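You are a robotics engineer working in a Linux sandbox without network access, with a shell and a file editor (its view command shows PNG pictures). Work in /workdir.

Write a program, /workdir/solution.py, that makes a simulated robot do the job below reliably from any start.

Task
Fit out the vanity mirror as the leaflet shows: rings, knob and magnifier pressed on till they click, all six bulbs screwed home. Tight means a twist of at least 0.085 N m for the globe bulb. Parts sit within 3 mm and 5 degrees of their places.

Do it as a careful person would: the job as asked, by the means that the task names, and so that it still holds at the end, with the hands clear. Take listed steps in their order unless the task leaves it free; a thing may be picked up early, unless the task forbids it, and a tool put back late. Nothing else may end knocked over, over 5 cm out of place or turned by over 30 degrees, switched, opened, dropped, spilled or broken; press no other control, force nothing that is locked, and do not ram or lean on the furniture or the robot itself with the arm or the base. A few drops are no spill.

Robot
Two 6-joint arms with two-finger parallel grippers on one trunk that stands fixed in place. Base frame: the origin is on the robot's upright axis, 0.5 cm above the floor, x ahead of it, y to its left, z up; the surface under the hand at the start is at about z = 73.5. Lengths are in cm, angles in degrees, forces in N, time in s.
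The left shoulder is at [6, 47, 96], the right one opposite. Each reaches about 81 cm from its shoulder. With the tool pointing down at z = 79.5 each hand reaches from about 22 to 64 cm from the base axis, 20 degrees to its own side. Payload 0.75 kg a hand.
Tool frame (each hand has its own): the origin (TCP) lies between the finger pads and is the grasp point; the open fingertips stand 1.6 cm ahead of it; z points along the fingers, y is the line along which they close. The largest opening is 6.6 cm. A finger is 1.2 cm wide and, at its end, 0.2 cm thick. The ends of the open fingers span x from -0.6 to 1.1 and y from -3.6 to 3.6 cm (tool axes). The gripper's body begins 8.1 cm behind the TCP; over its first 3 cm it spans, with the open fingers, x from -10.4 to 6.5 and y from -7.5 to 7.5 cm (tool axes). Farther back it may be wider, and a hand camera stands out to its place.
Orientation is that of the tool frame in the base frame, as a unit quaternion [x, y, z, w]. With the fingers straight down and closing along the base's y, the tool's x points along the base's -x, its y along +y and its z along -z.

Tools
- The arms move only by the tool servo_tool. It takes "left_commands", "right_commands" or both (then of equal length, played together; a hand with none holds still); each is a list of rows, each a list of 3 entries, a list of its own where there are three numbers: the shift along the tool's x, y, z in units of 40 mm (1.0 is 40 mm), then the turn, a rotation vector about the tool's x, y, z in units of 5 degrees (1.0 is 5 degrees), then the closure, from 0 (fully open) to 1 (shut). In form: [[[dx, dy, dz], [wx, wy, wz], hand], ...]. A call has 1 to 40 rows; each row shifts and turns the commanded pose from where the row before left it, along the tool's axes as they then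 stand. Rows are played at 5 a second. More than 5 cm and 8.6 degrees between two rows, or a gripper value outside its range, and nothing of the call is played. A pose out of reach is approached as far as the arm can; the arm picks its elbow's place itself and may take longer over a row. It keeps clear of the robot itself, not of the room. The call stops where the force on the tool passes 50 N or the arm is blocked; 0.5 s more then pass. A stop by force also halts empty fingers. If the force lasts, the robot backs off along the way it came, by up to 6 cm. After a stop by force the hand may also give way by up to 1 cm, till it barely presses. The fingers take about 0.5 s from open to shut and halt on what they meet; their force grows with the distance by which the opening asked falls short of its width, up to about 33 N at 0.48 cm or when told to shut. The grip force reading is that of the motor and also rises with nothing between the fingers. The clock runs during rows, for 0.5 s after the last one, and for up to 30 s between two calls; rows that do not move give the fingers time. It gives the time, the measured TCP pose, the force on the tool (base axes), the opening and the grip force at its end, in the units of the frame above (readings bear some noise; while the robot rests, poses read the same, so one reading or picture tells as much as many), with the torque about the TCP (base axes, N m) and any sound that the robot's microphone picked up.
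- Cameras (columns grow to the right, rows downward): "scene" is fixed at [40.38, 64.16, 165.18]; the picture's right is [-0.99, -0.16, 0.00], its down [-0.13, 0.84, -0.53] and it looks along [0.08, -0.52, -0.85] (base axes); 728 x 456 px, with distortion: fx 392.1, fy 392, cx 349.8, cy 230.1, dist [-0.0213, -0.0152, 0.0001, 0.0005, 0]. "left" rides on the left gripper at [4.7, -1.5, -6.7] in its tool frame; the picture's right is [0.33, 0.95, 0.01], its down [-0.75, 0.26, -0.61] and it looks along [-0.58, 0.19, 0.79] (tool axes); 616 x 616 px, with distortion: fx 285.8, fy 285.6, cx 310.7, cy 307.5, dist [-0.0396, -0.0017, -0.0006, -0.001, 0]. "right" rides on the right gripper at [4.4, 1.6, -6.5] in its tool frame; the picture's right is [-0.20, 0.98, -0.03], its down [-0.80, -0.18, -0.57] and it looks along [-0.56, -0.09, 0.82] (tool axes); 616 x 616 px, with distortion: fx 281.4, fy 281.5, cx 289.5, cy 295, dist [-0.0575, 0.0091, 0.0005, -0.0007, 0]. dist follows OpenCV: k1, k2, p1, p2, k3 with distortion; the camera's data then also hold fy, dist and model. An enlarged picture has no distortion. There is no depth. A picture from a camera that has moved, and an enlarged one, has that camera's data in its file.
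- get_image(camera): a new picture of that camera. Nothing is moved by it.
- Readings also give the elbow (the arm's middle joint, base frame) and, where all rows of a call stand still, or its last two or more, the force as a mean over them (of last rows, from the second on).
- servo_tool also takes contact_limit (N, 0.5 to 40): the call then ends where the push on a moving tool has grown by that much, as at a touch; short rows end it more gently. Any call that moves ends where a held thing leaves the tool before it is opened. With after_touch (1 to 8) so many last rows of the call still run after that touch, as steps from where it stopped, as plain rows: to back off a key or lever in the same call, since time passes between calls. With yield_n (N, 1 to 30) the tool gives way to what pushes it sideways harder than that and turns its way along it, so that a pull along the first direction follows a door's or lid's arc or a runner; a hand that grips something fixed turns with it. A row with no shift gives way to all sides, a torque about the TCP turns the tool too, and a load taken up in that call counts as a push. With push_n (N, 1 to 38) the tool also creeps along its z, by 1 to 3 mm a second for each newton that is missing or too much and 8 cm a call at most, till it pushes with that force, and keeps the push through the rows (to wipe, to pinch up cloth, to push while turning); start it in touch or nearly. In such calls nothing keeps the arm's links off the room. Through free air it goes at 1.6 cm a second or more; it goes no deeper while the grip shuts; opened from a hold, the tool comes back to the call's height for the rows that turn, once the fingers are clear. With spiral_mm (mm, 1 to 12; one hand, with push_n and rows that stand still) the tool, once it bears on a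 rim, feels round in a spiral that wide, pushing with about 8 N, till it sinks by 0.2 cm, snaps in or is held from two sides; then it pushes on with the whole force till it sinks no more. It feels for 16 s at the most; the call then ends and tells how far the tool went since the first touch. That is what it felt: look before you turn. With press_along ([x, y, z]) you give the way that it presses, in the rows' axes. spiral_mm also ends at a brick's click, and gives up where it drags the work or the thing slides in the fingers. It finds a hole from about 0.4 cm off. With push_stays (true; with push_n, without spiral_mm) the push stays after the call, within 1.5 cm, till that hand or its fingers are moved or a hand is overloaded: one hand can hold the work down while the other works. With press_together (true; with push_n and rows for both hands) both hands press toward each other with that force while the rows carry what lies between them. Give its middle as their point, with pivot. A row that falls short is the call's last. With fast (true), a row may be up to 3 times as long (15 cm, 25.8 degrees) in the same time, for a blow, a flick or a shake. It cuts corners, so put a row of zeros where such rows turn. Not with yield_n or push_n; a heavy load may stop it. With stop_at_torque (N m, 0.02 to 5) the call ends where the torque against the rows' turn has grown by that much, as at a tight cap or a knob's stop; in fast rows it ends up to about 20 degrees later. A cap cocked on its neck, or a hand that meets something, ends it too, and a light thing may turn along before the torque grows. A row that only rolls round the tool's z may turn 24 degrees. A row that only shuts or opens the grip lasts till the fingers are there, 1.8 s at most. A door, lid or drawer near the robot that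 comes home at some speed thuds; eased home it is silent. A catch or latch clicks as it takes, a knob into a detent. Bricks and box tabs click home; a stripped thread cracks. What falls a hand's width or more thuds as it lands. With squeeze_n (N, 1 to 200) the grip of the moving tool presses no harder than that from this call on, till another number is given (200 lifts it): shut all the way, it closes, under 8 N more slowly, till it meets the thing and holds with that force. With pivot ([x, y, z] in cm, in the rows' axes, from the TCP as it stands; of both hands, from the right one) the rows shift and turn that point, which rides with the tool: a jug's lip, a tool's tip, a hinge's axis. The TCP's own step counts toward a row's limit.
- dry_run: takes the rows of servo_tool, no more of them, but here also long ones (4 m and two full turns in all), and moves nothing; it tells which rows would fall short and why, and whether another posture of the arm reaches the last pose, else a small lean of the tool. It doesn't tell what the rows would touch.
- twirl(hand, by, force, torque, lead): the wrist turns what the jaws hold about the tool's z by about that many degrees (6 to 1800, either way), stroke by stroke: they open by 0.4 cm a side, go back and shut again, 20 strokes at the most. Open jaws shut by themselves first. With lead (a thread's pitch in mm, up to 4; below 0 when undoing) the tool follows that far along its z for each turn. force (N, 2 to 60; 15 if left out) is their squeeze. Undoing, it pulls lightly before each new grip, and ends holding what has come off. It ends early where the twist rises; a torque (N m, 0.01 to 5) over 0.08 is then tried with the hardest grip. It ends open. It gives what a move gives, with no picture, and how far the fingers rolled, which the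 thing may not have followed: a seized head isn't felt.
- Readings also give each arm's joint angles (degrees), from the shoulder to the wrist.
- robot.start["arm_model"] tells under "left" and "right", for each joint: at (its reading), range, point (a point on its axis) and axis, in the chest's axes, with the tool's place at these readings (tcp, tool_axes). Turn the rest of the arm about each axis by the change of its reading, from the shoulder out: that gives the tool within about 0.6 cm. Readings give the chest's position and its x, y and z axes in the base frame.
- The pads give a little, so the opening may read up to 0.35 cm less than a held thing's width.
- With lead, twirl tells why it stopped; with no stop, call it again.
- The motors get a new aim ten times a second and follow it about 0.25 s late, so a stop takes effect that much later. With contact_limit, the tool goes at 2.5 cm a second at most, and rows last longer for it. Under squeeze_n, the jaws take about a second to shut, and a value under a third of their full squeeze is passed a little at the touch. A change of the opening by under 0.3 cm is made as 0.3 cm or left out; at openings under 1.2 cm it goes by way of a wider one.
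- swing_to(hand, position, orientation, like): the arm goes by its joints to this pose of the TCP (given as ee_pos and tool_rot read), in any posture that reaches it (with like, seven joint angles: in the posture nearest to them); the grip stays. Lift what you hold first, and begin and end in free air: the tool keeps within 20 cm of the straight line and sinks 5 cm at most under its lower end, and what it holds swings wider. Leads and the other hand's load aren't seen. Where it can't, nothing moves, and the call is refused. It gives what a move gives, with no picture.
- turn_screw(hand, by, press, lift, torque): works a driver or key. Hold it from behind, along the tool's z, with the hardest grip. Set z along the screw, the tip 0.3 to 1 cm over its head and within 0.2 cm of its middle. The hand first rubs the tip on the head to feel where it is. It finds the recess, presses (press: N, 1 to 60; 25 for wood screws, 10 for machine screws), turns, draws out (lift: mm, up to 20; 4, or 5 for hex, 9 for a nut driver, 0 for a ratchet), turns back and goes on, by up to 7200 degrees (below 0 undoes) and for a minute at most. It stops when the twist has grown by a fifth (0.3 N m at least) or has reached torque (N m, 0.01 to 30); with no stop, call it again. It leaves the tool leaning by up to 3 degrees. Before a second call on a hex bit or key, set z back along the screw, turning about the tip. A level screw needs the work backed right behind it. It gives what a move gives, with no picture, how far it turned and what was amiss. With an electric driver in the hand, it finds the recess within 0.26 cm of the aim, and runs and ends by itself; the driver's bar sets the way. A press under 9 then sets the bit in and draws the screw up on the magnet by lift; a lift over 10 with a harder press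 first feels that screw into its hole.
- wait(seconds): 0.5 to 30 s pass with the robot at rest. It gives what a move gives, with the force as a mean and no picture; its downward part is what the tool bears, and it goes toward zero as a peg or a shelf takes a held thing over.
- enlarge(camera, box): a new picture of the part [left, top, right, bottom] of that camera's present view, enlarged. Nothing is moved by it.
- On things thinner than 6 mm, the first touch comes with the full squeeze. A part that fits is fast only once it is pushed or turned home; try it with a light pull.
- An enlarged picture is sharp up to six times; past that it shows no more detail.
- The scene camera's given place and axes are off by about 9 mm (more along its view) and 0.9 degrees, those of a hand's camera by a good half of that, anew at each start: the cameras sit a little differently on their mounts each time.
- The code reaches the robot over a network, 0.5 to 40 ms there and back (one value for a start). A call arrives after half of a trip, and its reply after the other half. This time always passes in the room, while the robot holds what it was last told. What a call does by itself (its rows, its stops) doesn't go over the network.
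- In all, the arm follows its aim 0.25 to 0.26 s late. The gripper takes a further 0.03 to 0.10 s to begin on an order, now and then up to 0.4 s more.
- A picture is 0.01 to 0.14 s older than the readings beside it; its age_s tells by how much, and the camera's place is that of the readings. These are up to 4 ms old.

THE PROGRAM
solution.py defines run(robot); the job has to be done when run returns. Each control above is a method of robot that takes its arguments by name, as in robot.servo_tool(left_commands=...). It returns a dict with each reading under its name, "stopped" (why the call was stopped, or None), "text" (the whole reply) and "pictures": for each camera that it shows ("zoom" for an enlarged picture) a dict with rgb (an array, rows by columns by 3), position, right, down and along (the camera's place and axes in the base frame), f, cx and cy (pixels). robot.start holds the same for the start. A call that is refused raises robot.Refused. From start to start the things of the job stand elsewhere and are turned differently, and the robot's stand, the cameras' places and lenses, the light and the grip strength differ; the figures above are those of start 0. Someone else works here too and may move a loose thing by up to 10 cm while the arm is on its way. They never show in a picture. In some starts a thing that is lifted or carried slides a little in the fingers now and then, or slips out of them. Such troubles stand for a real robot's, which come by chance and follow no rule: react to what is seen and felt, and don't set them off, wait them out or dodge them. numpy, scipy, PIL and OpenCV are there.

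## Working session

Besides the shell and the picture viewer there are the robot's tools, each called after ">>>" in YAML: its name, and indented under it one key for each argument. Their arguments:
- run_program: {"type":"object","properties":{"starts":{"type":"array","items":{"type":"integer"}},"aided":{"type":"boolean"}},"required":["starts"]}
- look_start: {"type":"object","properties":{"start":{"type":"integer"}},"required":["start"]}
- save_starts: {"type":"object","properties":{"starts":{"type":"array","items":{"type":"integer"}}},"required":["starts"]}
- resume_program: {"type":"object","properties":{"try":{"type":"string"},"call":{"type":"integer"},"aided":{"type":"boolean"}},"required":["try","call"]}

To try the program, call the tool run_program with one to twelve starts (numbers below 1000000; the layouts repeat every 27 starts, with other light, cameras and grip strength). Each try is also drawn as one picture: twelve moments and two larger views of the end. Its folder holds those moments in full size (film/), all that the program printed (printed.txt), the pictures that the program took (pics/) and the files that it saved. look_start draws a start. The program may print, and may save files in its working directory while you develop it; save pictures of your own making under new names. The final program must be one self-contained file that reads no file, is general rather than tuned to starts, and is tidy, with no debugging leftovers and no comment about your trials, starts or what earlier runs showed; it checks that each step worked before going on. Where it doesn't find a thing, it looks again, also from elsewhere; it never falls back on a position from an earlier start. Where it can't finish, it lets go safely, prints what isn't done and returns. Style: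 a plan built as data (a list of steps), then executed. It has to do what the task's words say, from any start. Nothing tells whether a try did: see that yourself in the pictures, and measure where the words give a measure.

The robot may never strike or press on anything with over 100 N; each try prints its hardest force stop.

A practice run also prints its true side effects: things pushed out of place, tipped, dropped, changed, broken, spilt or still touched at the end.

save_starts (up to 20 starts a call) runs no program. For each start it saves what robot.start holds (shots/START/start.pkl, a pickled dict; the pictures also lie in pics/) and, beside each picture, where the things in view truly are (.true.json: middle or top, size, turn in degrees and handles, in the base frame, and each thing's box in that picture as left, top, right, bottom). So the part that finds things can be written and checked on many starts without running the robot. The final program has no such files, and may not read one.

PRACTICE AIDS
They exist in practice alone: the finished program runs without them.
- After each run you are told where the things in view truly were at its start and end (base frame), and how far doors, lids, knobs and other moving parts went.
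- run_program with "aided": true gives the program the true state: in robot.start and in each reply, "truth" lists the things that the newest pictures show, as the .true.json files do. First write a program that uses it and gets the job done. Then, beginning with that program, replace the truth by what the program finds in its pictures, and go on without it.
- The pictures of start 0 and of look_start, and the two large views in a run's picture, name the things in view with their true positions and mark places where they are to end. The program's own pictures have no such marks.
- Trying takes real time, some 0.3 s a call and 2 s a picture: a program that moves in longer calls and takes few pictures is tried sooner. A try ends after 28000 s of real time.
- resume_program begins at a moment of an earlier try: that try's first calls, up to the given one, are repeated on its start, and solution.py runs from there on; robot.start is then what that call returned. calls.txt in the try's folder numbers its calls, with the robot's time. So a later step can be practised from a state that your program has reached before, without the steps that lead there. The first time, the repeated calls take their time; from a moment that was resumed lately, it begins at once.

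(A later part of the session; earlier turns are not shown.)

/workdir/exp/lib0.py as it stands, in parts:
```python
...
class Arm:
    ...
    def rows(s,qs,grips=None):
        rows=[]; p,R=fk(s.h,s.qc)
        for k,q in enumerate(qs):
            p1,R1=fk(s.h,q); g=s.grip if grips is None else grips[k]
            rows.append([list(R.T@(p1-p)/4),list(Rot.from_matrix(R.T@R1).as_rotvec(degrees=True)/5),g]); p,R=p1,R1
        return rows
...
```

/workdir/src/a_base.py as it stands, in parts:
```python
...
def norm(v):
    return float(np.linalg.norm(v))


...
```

```bash
cd /workdir && cat tmp/dr.py tmp/dr4.py tmp/cl.py; python tmp/dr4.py 072; cat exp/dev.py
```

```text
import pickle,sys,numpy as np,collections
np.set_printoptions(precision=2,suppress=True,linewidth=200)
O=pickle.load(open('/workdir/tmp/tv.pkl','rb'))
for r,rows in O.items():
    if not any(r.startswith(a) for a in sys.argv[1:]): continue
    print(r); last=None
    for c in rows:
        R=c['rounds']
        if not R: continue
        print('  ',c['n'],c['hand'],c['lean'],[int(x) for x in c['span']],'before',None if last is None else (R[0]['mirror']-last)[:2],'total',(R[-1]['mirror']-R[0]['mirror'])[:2],' '.join('%.2f(%d%s sq%.0f)'%(np.linalg.norm((b['mirror']-a['mirror'])[:2]),sum(s['roll']>5 for s in b['S']),'T'*sum(s['roll']<5 for s in b['S']),b['S'][0]['sq']) for a,b in zip(R,R[1:]) if b['S'])); last=R[-1]['mirror']
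import pickle,sys,numpy as np,collections
np.set_printoptions(precision=2,suppress=True,linewidth=200)
O=pickle.load(open('/workdir/tmp/tv.pkl','rb')); D=collections.defaultdict(list)
for r,rows in O.items():
    if (r.startswith('071') if len(sys.argv)<2 else not r.startswith(tuple(sys.argv[1:]))): continue
    for c in rows:
        R=c['rounds']
        for a,b in zip(R,R[1:]):
            for k,s in enumerate(b['S']):
                if s['roll']>5: D[(s['roll']<100,[0,0,15,15,28,28,40,40,40,40][(0,8,15,20,25,30,35,40,45,50).index(c['lean'])],k>0)].append([*s['globe'],s['w']])
for k in sorted(D):
    A=np.array(D[k]); print('short' if k[0] else 'long ','lean',k[1],'later' if k[2] else 'first',len(A),'x',np.percentile(A[:,0],[2,16,50,84,98]),'z',np.percentile(A[:,2],[2,50,98]),'expelled x',A[A[:,3]<3.22][:,0])
NOSHOW=1
exec(open('/workdir/tmp/an.py').read())
# calls: cl.py RUN lo hi
G=Log(sys.argv[1]); lo,hi=map(int,sys.argv[2:4])
for n in range(lo,hi+1):
    e=G.calls[n]; r=e['r']; kw=e['kw']
    if e['call'] in('get_image','enlarge'):
        m=[t for t in r.get('truth') or [] if t['name']=='vanity mirror']; print(n,'pic',m and (m[0]['centre'],m[0]['yaw'])); continue
    h=kw.get('hand') or ('left' if 'left_commands' in kw else 'right'); rows=kw.get(h+'_commands',[])
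    st=next(x['state'] for x in G.L[::-1] if x.get('state') and x['n']<=n); B=G.bench(st); a=[x for x in B.arms if x.hand==h][0]; a.read(r); P=a.pose
    print(n,e['call'][:5],h[0],len(rows),f"roll {5*sum(x[1][2] for x in rows):.0f}",'at',B.mirror.inverse()(P.p),'F',a.force.round(),f'Tz {-a.torque@P.R[:,2]:.2f} w {a.opening:.2f} g {r[h+"_grip_force"]:.0f}',r.get('heard') or '',(r.get('stopped') or '')[:60])
long  lean 0 first 101 x [-0.2   0.02  0.14  0.32  0.5 ] z [-1.01 -0.6  -0.29] expelled x []
long  lean 0 later 73 x [-0.31 -0.05  0.18  0.36  0.47] z [-1.1  -0.72  0.13] expelled x []
long  lean 15 first 30 x [-0.17 -0.09  0.07  0.22  0.26] z [-1.   -0.61 -0.41] expelled x []
long  lean 15 later 39 x [-0.27 -0.05  0.11  0.23  0.31] z [-1.08 -0.7  -0.09] expelled x []
short lean 0 first 58 x [-0.01  0.08  0.15  0.23  0.3 ] z [-0.43 -0.25 -0.04] expelled x []
short lean 0 later 143 x [-0.08 -0.01  0.07  0.16  0.25] z [-0.69 -0.36  0.08] expelled x []
short lean 15 first 38 x [-0.21 -0.04  0.19  0.38  0.44] z [-0.68 -0.33 -0.07] expelled x []
short lean 15 later 90 x [-0.29 -0.1   0.13  0.32  0.48] z [-0.81 -0.44 -0.  ] expelled x []
short lean 28 first 5 x [-0.46 -0.37 -0.29  0.15  0.35] z [-0.71 -0.44 -0.24] expelled x []
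short lean 28 later 25 x [-0.73 -0.48 -0.22  0.1   0.53] z [-1.12 -0.28  0.34] expelled x [-0.22]
short lean 40 first 19 x [-0.48 -0.37 -0.18  0.02  0.45] z [-1.   -0.36  0.32] expelled x []
short lean 40 later 122 x [-0.65 -0.29 -0.01  0.38  0.76] z [-0.89 -0.21  0.35] expelled x [-0.85]


import pickle, time, traceback, sys
np.set_printoptions(precision=2,suppress=True,linewidth=200)
LOG=[]; SPY=[None]
class Spy:
    def __init__(s,robot): s.robot=robot; s.start=robot.start; s.Refused=robot.Refused; s.n=0; s.t=0; s.truth=robot.start.get('truth'); LOG.append(dict(call='start',r=robot.start)); SPY[0]=s
    def __getattr__(s,name):
        def f(**kw):
            r=getattr(s.robot,name)(**kw); s.n+=1; s.last=r; s.t=r.get('t',s.t)
            if r.get('truth'): s.truth=r['truth']
            q=dict(r)
            if name in('get_image','enlarge'): q['pictures']={k:{**v,'rgb':cv2.imencode('.webp',np.asarray(v['rgb'],np.uint8),[cv2.IMWRITE_WEBP_QUALITY,92])[1]} for k,v in q['pictures'].items()}
            else: q.pop('truth',None); q.pop('text',None)
            LOG.append(dict(call=name,n=s.n,kw=kw,r=q)); return r
        return f
def note(tag,**kw): LOG.append(dict(call='note',tag=tag,n=SPY[0].n,t=SPY[0].t,**kw))
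def plain(x):
    if isinstance(x,Pose): return ('Pose',x.R.copy(),x.p.copy())
    if isinstance(x,Fit): return ('Fit',plain(x.pose),x.support,x.matches)
    if isinstance(x,Part): return ('Part',x.kind.name,plain(x.pose))
    if isinstance(x,Step): return ('Step',x.kind.name,x.seat.copy(),x.placed,x.done)
    if isinstance(x,Move): return ('Move',x.cost,x.arm.hand,plain(x.part),plain(x.hold),plain(x.relay))
    if isinstance(x,Arm): return ('Arm',x.hand,x.q.copy(),x.command.copy(),plain(x.load),plain(x.mount),x.opening,x.force.copy(),x.leads.copy(),x.palette and (x.palette.table,x.palette.white),plain(x.given_mount),x.way.copy(),x.closure)
    if isinstance(x,(list,tuple)): return [plain(y) for y in x] if len(x)<20 else None
    if isinstance(x,np.ndarray): return x.copy() if x.size<50 else None
    return x if isinstance(x,(int,float,str,bool,np.floating,np.bool_)) else None
FIT=[None]
def state():
    f=FIT[0]; return dict(cal=f.calibration.state.copy(),cov=f.calibration.covariance.astype(np.float32),arms=plain(f.arms),loose=plain(f.loose),plan=plain(f.plan),on_table=f.on_table is not None and np.packbits(f.on_table),rack=plain(f.rack),leaflet=plain(f.leaflet))
def trace(owner,name,full=False):
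    old=owner[name] if isinstance(owner,dict) else getattr(owner,name); static=not isinstance(owner,dict) and isinstance(owner.__dict__.get(name),staticmethod)
    def new(*a,**k):
        if isinstance(a[0],Bench): FIT[0]=a[0]
        note('>'+name,args=plain(a),state=state() if full else None)
        try: r=old(*a,**k)
        except Exception as e: note('!'+name,error=str(e)); raise
        note('<'+name,args=plain(a),result=plain(r),state=state() if full else None); return r
    if isinstance(owner,dict): owner[name]=new
    else: setattr(owner,name,staticmethod(new) if static else new)
for name in('pick','draw_near','locate','measure_load','lay_down','put_on','press','screw','bulb_height','carry_out','recover','sight_mirror'): trace(Fitter,name,True)
for name in('travel','tighten','screwing_pose','release'): trace(Fitter,name)
for name in('follow_mirror','take_stock'): trace(Bench,name,True)
for name in('line','follow','feel_round'): trace(Arm,name)
trace(Router,'best_move'); trace(Router,'way_out'); trace(globals(),'fit_pose')
final_run=run
def run(robot):
    t0=time.process_time()
    try: (main if 'main' in globals() else final_run)(Spy(robot))
    except Exception: traceback.print_exc(file=sys.stdout)
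    print('calls',SPY[0].n,'pics',sum(e['call'] in('get_image','enlarge') for e in LOG),'t',round(SPY[0].t),'cpu',round(time.process_time()-t0))
    pickle.dump(LOG,open('log.pkl','wb'))
```

```bash
cd /workdir && cat tmp/tv.py; cat > tmp/yw.py <<'E'
import pickle,sys,glob,numpy as np
for d in sorted(glob.glob('/workdir/runs/07[012]_*')):
    try: L=pickle.load(open(d+'/log.pkl','rb'))
    except Exception: continue
    yaw=None; ins=False; out=[]; cur=None; y0=None; strokes=[]
    for e in L:
        if e['call']=='note':
            if e['tag']=='>screw': cur=[]; out.append(cur); ins=True; strokes=[]
            if e['tag'] in('<screw','!screw'): ins=False
            continue
        r=e['r']
        if e['call']=='servo_tool' and ins:
            h='left' if 'left_commands' in e['kw'] else 'right'; rows=e['kw'][h+'_commands']
            if rows[-1][2]>.9: strokes.append((round(5*sum(x[1][2] for x in rows)),round(r[h+'_grip_force']),bool(r.get('stopped'))))
        m=[t for t in r.get('truth') or [] if t['name']=='vanity mirror']
        if m:
            y=m[0]['yaw']
            if y0 is None: y0=y
            if yaw is not None and abs(y-yaw)>=2: (cur if ins else out).append((y-yaw,strokes if ins else 'x'))
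            strokes=[]; yaw=y
    print(d[-12:],'total',yaw-y0)
    for c in out:
        if c: print('    ',str(c).replace('False','-').replace('True','S').replace(', ',' '))
E
python tmp/yw.py 2>&1 | cut -c1-200
```

```text
# tv.py RUNPREFIX..: strokes of every screw round -> tmp/tv.pkl
NOSHOW=1
exec(open('/workdir/tmp/an.py').read())
import gc
exec('def rel'+open('/workdir/tmp/sy.py').read().split('def rel')[1].split('OUT=')[0])
OUT=pickle.load(open('/workdir/tmp/tv.pkl','rb')) if os.path.exists('/workdir/tmp/tv.pkl') else {}
for d in sorted(sum((glob.glob(f'/workdir/runs/{r}*') for r in sys.argv[1:]),[])):
    if not os.path.exists(d+'/log.pkl'): continue
    G=Log(d); rows=[]; cur=None; T=None; B=None; ph=''
    for e in G.L:
        if e['call']=='get_image': T=e['r'].get('truth')
        t=e.get('tag')
        if t=='>put_on' and e['args'][2][1]=='bulb': cur=dict(seat=e['args'][2][2],ins=[],rounds=[],ok=False); rows.append(cur); ph='ins'; B=None; S=[]
        elif cur is None: continue
        elif t=='<put_on': ph=''
        elif e['call']=='get_image' and ph=='ins': cur['ins'].append(rel(T,cur['seat']))
        elif t=='<screwing_pose': R=e['result']; cur.update(hand=R[0][1],lean=round(math.degrees(math.acos(min(-R[1][2,2],1)))),span=R[2],n=e['n'])
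        elif t=='<bulb_height':
            B=rebuild(e['state']); a=[a for a in B.arms if a.hand==e['args'][1][1]][0]; g=B.mirror(e['args'][2][2])+Z*e['result']
            cur['rounds'].append(dict(n=e['n'],true=rel(T,cur['seat']),h=e['result'],S=S,mirror=B.mirror.p.copy())); S=[]
        elif t in('<screw','!screw'): cur['ok']=t[0]=='<'; B=None
        elif e['call']=='servo_tool' and B:
            r=e['kw'].get(a.hand+'_commands')
            if not r or r[-1][2]<0.9: continue
            a.read(e['r']); P=a.pose
            S.append(dict(n=e['n'],roll=5*sum(x[1][2] for x in r),rows=len(r),sq=e['kw'].get('squeeze_n'),w=a.opening,gf=e['r'][a.hand+'_grip_force'],globe=P.inverse()(g),Tz=-a.torque@P.R[:,2],Tv=(a.torque+np.cross(P.p-g,a.force)/100)[2],T=a.torque.copy(),F=a.force.copy(),R=P.R.copy(),q=a.q.copy(),stop=a.stopped))
    OUT[d.split('/')[-1]]=rows; del G; gc.collect()
pickle.dump(OUT,open('/workdir/tmp/tv.pkl','wb'))
070_start570 total 0.0
     [(-2.0 [(47 4 -) (47 3 -) (47 2 -) (47 4 -) (2 11 -)])]
070_start615 total -2.0
     [(-2.0 [(48 3 -) (48 4 -) (48 2 -) (48 5 -) (48 2 -) (48 2 -) (48 4 -) (48 3 -) (48 4 -) (48 4 -) (48 4 -) (48 4 -) (48 5 -) (48 4 -) (48 3 -) (48 3 -) (48 2 S)])]
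070_start616 total 1.0
     [(2.0 [(333 3 -) (333 1 S)])]
     [(2.0 [(333 2 -) (333 1 S)])]
070_start617 total 354.0
     [(359.0 [(59 3 -) (59 4 -) (59 3 -) (59 4 -) (59 3 -) (59 3 -) (59 5 -) (59 3 -) (59 3 -) (59 4 -) (59 3 -) (59 4 -) (59 4 -)])]
070_start622 total -2.0
070_start624 total 3.0
     [(3.0 [(330 4 -) (330 0 S)])]
070_start626 total 0.0
070_start628 total 0.0
070_start636 total -5.0
     [(2.0 [(47 3 -) (47 4 -) (47 5 -) (47 3 -) (47 2 -) (47 4 -) (47 3 -) (47 3 -) (47 4 -) (47 4 -) (47 2 -) (47 3 -) (47 4 -) (47 6 -) (47 4 -) (47 3 -) (47 3 -)])]
070_start642 total -3.0
     [(-2.0 [(48 3 -) (48 4 -) (48 3 -) (48 3 -) (48 2 -) (48 3 -) (48 4 -) (48 2 -) (48 4 -) (48 4 -) (48 2 -) (48 3 -) (48 4 -) (48 3 -) (48 4 -) (48 4 -) (48 2 -) (48 3 -)])]
070_start643 total 357.0
     [(359.0 [(333 4 -) (333 3 -)])]
070_start669 total -7.0
     [(-2.0 [(48 2 -) (48 5 -) (48 2 -) (48 2 -) (48 3 -) (48 5 -) (48 4 -) (48 4 -) (48 4 -) (48 4 -) (48 4 -) (48 4 -) (48 3 -) (48 2 -) (48 2 -) (48 3 -) (48 4 -) (48 2 -)]) (-2.0 [(42 3 -) (42 5 -
     [(-2.0 [(40 3 -) (40 1 -) (40 2 -) (40 3 -) (40 3 -) (40 4 -) (40 2 -) (40 5 -) (40 4 -) (40 5 -) (40 3 -) (2 12 -) (2 10 -) (2 11 -) (2 16 -) (2 15 -)])]
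071_start624 total 1.0
071_start626 total -1.0
071_start636 total -3.0
     [(2.0 [(48 3 -) (48 4 -) (48 3 -) (48 3 -) (48 4 -) (48 3 -) (48 3 -) (48 4 -) (48 4 -) (48 4 -)])]
     [(-2.0 [(47 4 -) (47 3 -) (2 11 -) (2 11 -) (2 11 -) (2 16 -)])]
071_start669 total -8.0
     [(-2.0 [(48 3 -) (48 4 -) (48 4 -) (48 4 -) (48 4 -) (48 3 -) (48 2 -) (48 4 -) (48 3 -) (48 3 -) (48 4 -) (48 4 -) (48 4 -) (48 4 -) (48 4 -) (48 5 -) (48 3 -) (48 5 -)])]
     [(-3.0 [(47 2 -) (47 3 -) (47 3 -) (47 1 S)])]
     [(-3.0 [(52 2 -) (52 2 -) (52 2 -) (52 6 -) (2 10 -) (2 10 -)])]
071_start670 total 355.0
     [(360.0 [(51 4 -) (51 2 S)])]
071_start671 total 358.0
     [(360.0 [(42 3 -) (42 2 -) (42 3 -) (42 4 -) (2 11 -)])]
071_start672 total 0.0
071_start673 total -1.0
071_start674 total -4.0
     [(-2.0 [(50 3 -) (50 2 -) (50 4 -) (50 4 -) (2 12 -)])]
071_start675 total 0.0
071_start677 total 1.0
071_start679 total -14.0
     [(-3.0 [(49 2 -) (49 4 -) (49 3 -) (49 5 -) (49 3 -) (2 11 -)])]
     [(-2.0 [(52 2 -) (52 4 S)]) (-5.0 [(52 4 -) (52 0 S) (2 2 -) (2 1 -) (2 0 -) (2 0 -) (2 0 -) (2 1 -)])]
072_start624 total -2.0
     [(2.0 [(59 5 -) (59 6 -) (59 6 -) (59 6 -) (59 6 -) (59 5 -) (59 7 -) (59 6 -) (59 6 -) (59 8 -) (59 5 -) (59 7 -) (59 3 -)]) (-3.0 [(47 7 -) (47 8 -) (47 8 -) (47 6 S)])]
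072_start669 total -7.0
     [(-2.0 [(48 3 -) (48 2 -) (48 3 -) (48 4 -) (48 3 -) (48 4 -) (48 3 -) (48 4 -) (48 4 -) (48 3 -) (48 4 -) (48 5 -) (48 3 -) (48 2 -) (48 2 -) (48 3 -) (48 3 S)])]
     [(-3.0 [(46 3 -) (46 3 -) (46 2 -) (46 2 -) (2 11 -) (2 10 -) (2 9 -) (2 15 -)])]
072_start679 total -6.0
     [(-3.0 [(52 4 -) (52 3 -) (52 3 -) (52 3 -) (52 3 -) (2 12 -)])]
072_start680 total 1.0
     (2.0 'x')
     [(2.0 [(333 2 -) (333 4 -)])]
072_start681 total -1.0
072_start682 total -1.0
072_start683 total -1.0
072_start684 total -2.0
072_start685 total -23.0
     [(-11.0 [(48 4 -) (48 3 -) (48 2 -) (48 13 S) (2 13 -)])]
     [(-4.0 [(47 4 -) (47 1 -) (47 2 -) (47 2 -) (2 10 -)])]
     [(-3.0 [(50 3 -) (50 3 -) (50 4 -) (50 1 -) (50 4 S) (2 12 -)])]
     [(-7.0 [(49 5 -) (49 3 -) (49 12 S) (2 13 -)])]
072_start686 total -8.0
     [(-2.0 [(47 5 -) (47 2 -) (47 3 -) (47 3 -) (2 11 -)])]
     (-4.0 'x')
072_start687 total -2.0
072_start688 total -3.0
```

```bash
cd /workdir && cat > tmp/yw2.py <<'E'
import pickle,numpy as np,collections
np.set_printoptions(precision=2,suppress=True,linewidth=200)
O=pickle.load(open('/workdir/tmp/tv.pkl','rb')); n=0; print(len(O))
H=collections.Counter()
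for r,rows in O.items():
    for c in rows:
        R=c['rounds']
        for a,b in zip(R,R[1:]):
            for s in b['S']:
                if s['roll']>5 and s['sq']<5:
                    n+=1; H[(bool(s['stop']),int(s['gf']))]+=1
                    if s['gf']>7.5: print(r,s['n'],c['lean'],round(s['roll']),s['gf'],s['w'],s['globe'],round(s['Tv'],2),(s['stop'] or '')[:40],'moved %.2f'%np.linalg.norm(b['mirror']-a['mirror']))
print(n,sorted(H.items()))
E
python tmp/yw2.py; python - <<'E'
import pickle
L=pickle.load(open('/workdir/runs/072_start685/log.pkl','rb'))
for e in L:
    if e['call']=='servo_tool' and e['n'] in(427,430,431): print(e['n'],{k:v for k,v in e['kw'].items() if 'comm' not in k},{k:v for k,v in e['r'].items() if not k.startswith('left') and 'chest' not in k})
E
```

```text
106
046_start356 634 20 88 11.0 3.43 [ 0.07  0.02 -0.49] 0.02  moved 0.11
046_start356 753 8 44 12.1 3.35 [-0.2  -0.07 -0.39] 0.37 stopped in row 9 (left hand): the held t moved 0.01
046_start357 631 0 51 11.4 3.46 [ 0.02  0.01 -0.22] 0.17  moved 0.05
046_start362 684 0 290 10.6 3.49 [ 0.13 -0.04 -0.3 ] 0.04  moved 0.01
046_start362 805 25 66 11.8 3.49 [-0.12  0.02 -0.28] 0.03  moved 0.05
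047_start367 694 15 54 12.3 3.5 [-0.06  0.02 -0.11] 0.13 stopped in row 9 (left hand): the held t moved 0.05
047_start368 570 0 330 11.7 3.38 [ 0.02  0.09 -0.72] -0.04 stopped in row 10 (right hand): the held moved 0.05
047_start368 679 0 175 12.2 3.49 [ 0.15 -0.18 -0.26] 0.08  moved 0.14
047_start371 728 15 228 10.2 3.4 [ 0.11  0.11 -0.62] -0.0  moved 0.04
047_start373 725 20 47 11.3 3.56 [ 0.2   0.04 -0.06] 0.09  moved 0.01
047_start374 615 35 39 10.7 3.42 [-0.28  0.02 -0.44] 0.01  moved 0.23
048_start372 507 20 87 12.4 3.5 [-0.19  0.23 -0.7 ] 0.06  moved 0.09
048_start372 724 45 36 12.1 3.61 [ 0.5   0.49 -0.27] 0.03  moved 0.30
048_start372 1103 45 28 11.1 3.67 [0.29 0.04 0.32] 0.3  moved 0.03
048_start375 627 0 43 12.0 3.47 [-0.16 -0.02 -0.28] 0.06  moved 0.02
048_start375 774 20 49 12.4 3.43 [-0.18 -0.03 -0.38] 0.34  moved 0.04
048_start378 575 25 66 11.5 3.4 [-0.17 -0.01 -0.67] 0.03  moved 0.01
048_start378 867 20 89 12.6 3.46 [ 0.04  0.09 -0.28] 0.06  moved 0.16
048_start378 1123 0 42 9.7 3.67 [0.21 0.02 0.15] 0.27  moved 0.04
048_start379 611 25 66 12.4 3.48 [ 0.24  0.66 -0.35] 0.06  moved 0.43
048_start380 791 0 45 12.2 3.42 [ 0.04 -0.02 -0.58] 0.02  moved 0.06
048_start382 840 15 194 11.7 3.45 [ 0.12  0.04 -0.49] 0.02  moved 0.06
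048_start384 413 15 228 12.4 3.48 [ 0.41  0.14 -0.51] 0.08  moved 0.07
057_start399 826 45 29 10.7 3.61 [ 0.39  0.39 -0.  ] 0.16  moved 0.26
057_start399 1061 45 28 13.1 3.47 [-0.49 -0.04 -0.34] -0.02  moved 0.39
057_start399 1408 0 44 8.9 3.38 [-0.16  0.   -0.46] 0.03 stopped in row 8 (left hand): the held t moved 0.02
057_start402 583 0 52 11.0 3.46 [ 0.04 -0.03 -0.14] 0.08  moved 0.04
057_start402 675 20 88 11.4 3.46 [-0.02  0.1  -0.77] 0.0  moved 0.02
057_start404 717 15 46 11.6 3.46 [ 0.2   0.04 -0.38] 0.06  moved 0.05
057_start405 548 25 66 11.7 3.46 [-0.11  0.09 -0.68] 0.07  moved 0.05
057_start407 704 8 45 12.2 3.42 [-0.25 -0.02 -0.47] -0.05 stopped in row 9 (left hand): the held t moved 0.01
057_start410 837 0 48 11.0 3.58 [ 0.01  0.04 -0.28] 0.25 stopped in row 9 (left hand): the held t moved 0.03
058_start412 772 30 47 9.0 2.61 [-0.69 -0.3  -0.33] 0.04 stopped in row 9 (left hand): the held t moved 0.73
058_start413 607 8 52 11.3 3.46 [-0.15 -0.01 -0.4 ] 0.05  moved 0.08
058_start420 663 40 48 9.3 3.47 [-0.34 -0.01 -0.36] 0.06  moved 0.06
058_start426 1173 0 54 7.9 3.43 [-0.02  0.01 -0.29] 0.18  moved 0.08
063_start454 575 20 88 12.4 3.39 [-0.02  0.33 -0.75] 0.02 stopped in row 10 (right hand): the held moved 0.15
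063_start454 980 0 44 12.2 3.46 [-0.09 -0.02 -0.33] 0.03  moved 0.13
063_start454 1082 0 47 12.3 3.46 [ 0.   -0.06 -0.26] 0.04  moved 0.09
063_start481 627 20 88 11.9 3.4 [ 0.1   0.08 -0.6 ] 0.0 stopped in row 10 (right hand): the held moved 0.02
063_start483 749 20 88 8.4 3.43 [-0.08  0.08 -0.64] -0.01  moved 0.02
070_start617 928 30 52 12.1 3.26 [-0.7   0.22 -0.45] -0.11 stopped in row 9 (left hand): the held t moved 0.39
070_start628 1092 30 59 12.3 3.43 [-0.24  0.08 -0.69] 0.02  moved 0.03
071_start626 724 0 52 10.5 3.48 [-0.03 -0.05 -0.43] 0.26 stopped in row 9 (left hand): the held t moved 0.00
071_start636 585 35 41 11.2 3.44 [-0.13  0.18 -0.41] 0.1  moved 0.13
071_start636 888 20 51 10.4 3.46 [ 0.14  0.08 -0.28] 0.08  moved 0.10
071_start669 587 40 48 12.6 3.45 [-0.41 -0.05 -0.32] -0.02  moved 0.54
071_start670 530 8 333 9.3 3.43 [ 0.43 -0.06 -0.9 ] 0.04  moved 0.02
071_start671 552 30 59 10.8 3.46 [-0.53  0.03 -0.71] -0.03  moved 0.20
071_start671 782 30 53 9.4 3.43 [-0.37  0.04 -0.36] 0.04 stopped in row 9 (left hand): the held t moved 0.01
071_start672 681 0 53 10.6 3.46 [-0.    0.04 -0.49] 0.01  moved 0.01
071_start672 940 20 88 11.8 3.46 [ 0.05  0.12 -0.52] -0.03  moved 0.02
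071_start675 737 20 88 11.5 3.41 [-0.1   0.01 -0.43] 0.01 stopped in row 10 (left hand): the held  moved 0.02
071_start675 941 15 48 11.9 3.37 [-0.07 -0.05 -0.46] 0.12 stopped in row 9 (left hand): the held t moved 0.02
071_start677 485 15 52 12.2 3.47 [ 0.09  0.02 -0.27] 0.16  moved 0.05
072_start679 775 8 51 11.9 3.28 [ 0.17  0.22 -0.37] 0.21  moved 0.00
072_start679 778 8 51 10.8 3.24 [ 0.19  0.17 -0.35] 0.23  moved 0.00
072_start684 439 15 228 9.9 3.61 [-0.14  0.11 -0.21] 0.01 stopped in row 13 (right hand): the held moved 0.14
072_start685 430 15 48 12.7 3.32 [ 0.07 -0.   -0.76] 0.04 stopped in row 9 (right hand): the held  moved 2.20
072_start685 827 20 65 12.5 3.41 [ 0.05 -0.02 -0.4 ] -0.02  moved 0.08
072_start685 923 0 330 7.6 3.63 [ 0.25 -0.07  0.09] -0.01  moved 0.21
072_start685 956 0 49 12.3 3.48 [ 0.21 -0.14  0.02] -0.02 stopped in row 9 (left hand): the held t moved 1.38
072_start686 745 40 66 10.9 3.42 [-0.3   0.12 -0.77] -0.05  moved 0.27
6700 [((False, 1), 199), ((False, 2), 1577), ((False, 3), 2476), ((False, 4), 1293), ((False, 5), 460), ((False, 6), 168), ((False, 7), 16), ((False, 8), 1), ((False, 9), 3), ((False, 10), 9), ((False, 11), 15), ((False, 12), 15), ((False, 13), 1), ((True, 0), 6), ((True, 1), 29), ((True, 2), 149), ((True, 3), 187), ((True, 4), 58), ((True, 5), 9), ((True, 6), 11), ((True, 7), 1), ((True, 8), 1), ((True, 9), 3), ((True, 10), 1), ((True, 11), 5), ((True, 12), 7)]
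427 {'squeeze_n': 4.5} {'stopped': None, 't': 680.9, 'right_ee_pos': [51.26, -11.63, 80.78], 'right_tool_rot': [-0.11, 0.994, -0.006, 0.012], 'right_wrist_force': [-2.8, -2.6, -0.3], 'right_torque': [-0.02, 0.05, 0.09], 'right_grip_width': 3.41, 'right_grip_force': 2.1, 'right_joint angles': [38.5, 55.5, 0.0, 48.6, -1.4, 75.1, 26.1], 'right_elbow': [28.0, -29.5, 108.11], "right joints allow a turn about the tool's z of": [140.0, -200.0], 'pictures': {}}
430 {'squeeze_n': 4.5} {'stopped': 'stopped in row 9 (right hand): the held thing left the tool; the commanded pose is now the measured one', 't': 688.8, 'right_ee_pos': [51.4, -11.67, 80.67], 'right_tool_rot': [-0.114, 0.993, -0.006, 0.013], 'right_wrist_force': [-2.3, -0.4, 4.1], 'right_torque': [0.01, -0.09, 0.04], 'right_grip_width': 3.32, 'right_grip_force': 12.7, 'right_joint angles': [38.3, 55.7, 0.0, 48.5, -1.3, 75.0, 25.6], 'right_elbow': [28.11, -29.49, 108.0], "right joints allow a turn about the tool's z of": [150.0, -200.0], 'stopped in row 9 (right hand)': 'the held thing left the tool; the commanded pose is now the measured one', 'pictures': {}}
431 {'squeeze_n': 12} {'stopped': None, 't': 689.7, 'right_ee_pos': [51.4, -11.67, 80.67], 'right_tool_rot': [-0.113, 0.993, -0.006, 0.013], 'right_wrist_force': [-0.7, -2.1, 2.7], 'right_torque': [0.13, -0.1, 0.48], 'right_grip_width': 3.3, 'right_grip_force': 12.9, 'right_joint angles': [38.3, 55.7, 0.0, 48.5, -1.3, 75.0, 25.6], 'right_elbow': [28.11, -29.61, 107.99], "right joints allow a turn about the tool's z of": [140.0, -200.0], 'pictures': {}}
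```

```bash
cd /workdir && cat tmp/sy.py tmp/sy2.py
```

```text
# sy.py RUNPREFIX..: for each bulb: true yaw (mirror frame) at insertion and after each round -> tmp/sy.pkl
NOSHOW=1
exec(open('/workdir/tmp/an.py').read())
import gc
def rel(T,seat,r=1.0):
    m=[t for t in T or [] if t['name']=='vanity mirror']
    if not m: return None
    M=upright(np.array(m[0]['centre']),m[0]['yaw']).inverse()
    for t in T:
        p=M(t['centre'])
        if 'globe' in t['name'] and norm(flat(p-seat))<r: return ((t['yaw']-m[0]['yaw'])%360,round(p[2],2),t.get('tilt'))
OUT=pickle.load(open('/workdir/tmp/sy.pkl','rb')) if os.path.exists('/workdir/tmp/sy.pkl') else {}
for d in sorted(sum((glob.glob(f'/workdir/runs/{r}*') for r in sys.argv[1:]),[])):
    if not os.path.exists(d+'/log.pkl'): continue
    G=Log(d); rows=[]; cur=None; T=None
    for e in G.L:
        if e['call']=='get_image': T=e['r'].get('truth')
        t=e.get('tag')
        if t=='>put_on' and e['args'][2][1]=='bulb': cur=dict(seat=e['args'][2][2],ins=[],rounds=[],tw=None,ok=False); rows.append(cur); ph='ins'
        elif cur is None: continue
        elif t=='<put_on': ph=''
        elif e['call']=='get_image' and ph=='ins': cur['ins'].append(rel(T,cur['seat']))
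        elif t=='<screwing_pose': R=e['result']; cur.update(hand=R[0][1],lean=round(math.degrees(math.acos(min(-R[1][2,2],1)))),span=R[2],n=e['n'])
        elif t=='<tighten': cur['tw']=e['result']
        elif t=='<bulb_height': cur['rounds'].append((e['n'],rel(T,cur['seat']),e['result'],cur['tw'])); cur['tw']=None
        elif t=='<screw': cur['ok']=True
    OUT[d.split('/')[-1]]=rows; del G; gc.collect()
pickle.dump(OUT,open('/workdir/tmp/sy.pkl','wb'))
import pickle,sys,numpy as np,collections
O=pickle.load(open('/workdir/tmp/sy.pkl','rb')); D=collections.defaultdict(list); unk=0
for r,rows in O.items():
    if len(sys.argv)>1 and not any(r.startswith(a) for a in sys.argv[1:]): continue
    for c in rows:
        if not c['ok']: continue
        ins=[i for i in c['ins'] if i]; f=c['rounds'][-1][1]
        if not ins or not f: unk+=1; continue
        d=(f[0]-ins[-1][0]+90)%360-90; D[c['lean']].append(int(d))
        if abs(d)>5: print(r,c['n'],c['hand'],'lean',c['lean'],'short',d,'ins',ins[-1],[(n,x and int((x[0]-ins[-1][0]+20)%360-20),round(h,3),t and round(t,2)) for n,x,h,t in c['rounds']])
for l in sorted(D): print(l,len(D[l]),sorted(collections.Counter(D[l]).items()))
print('unknown',unk)
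```

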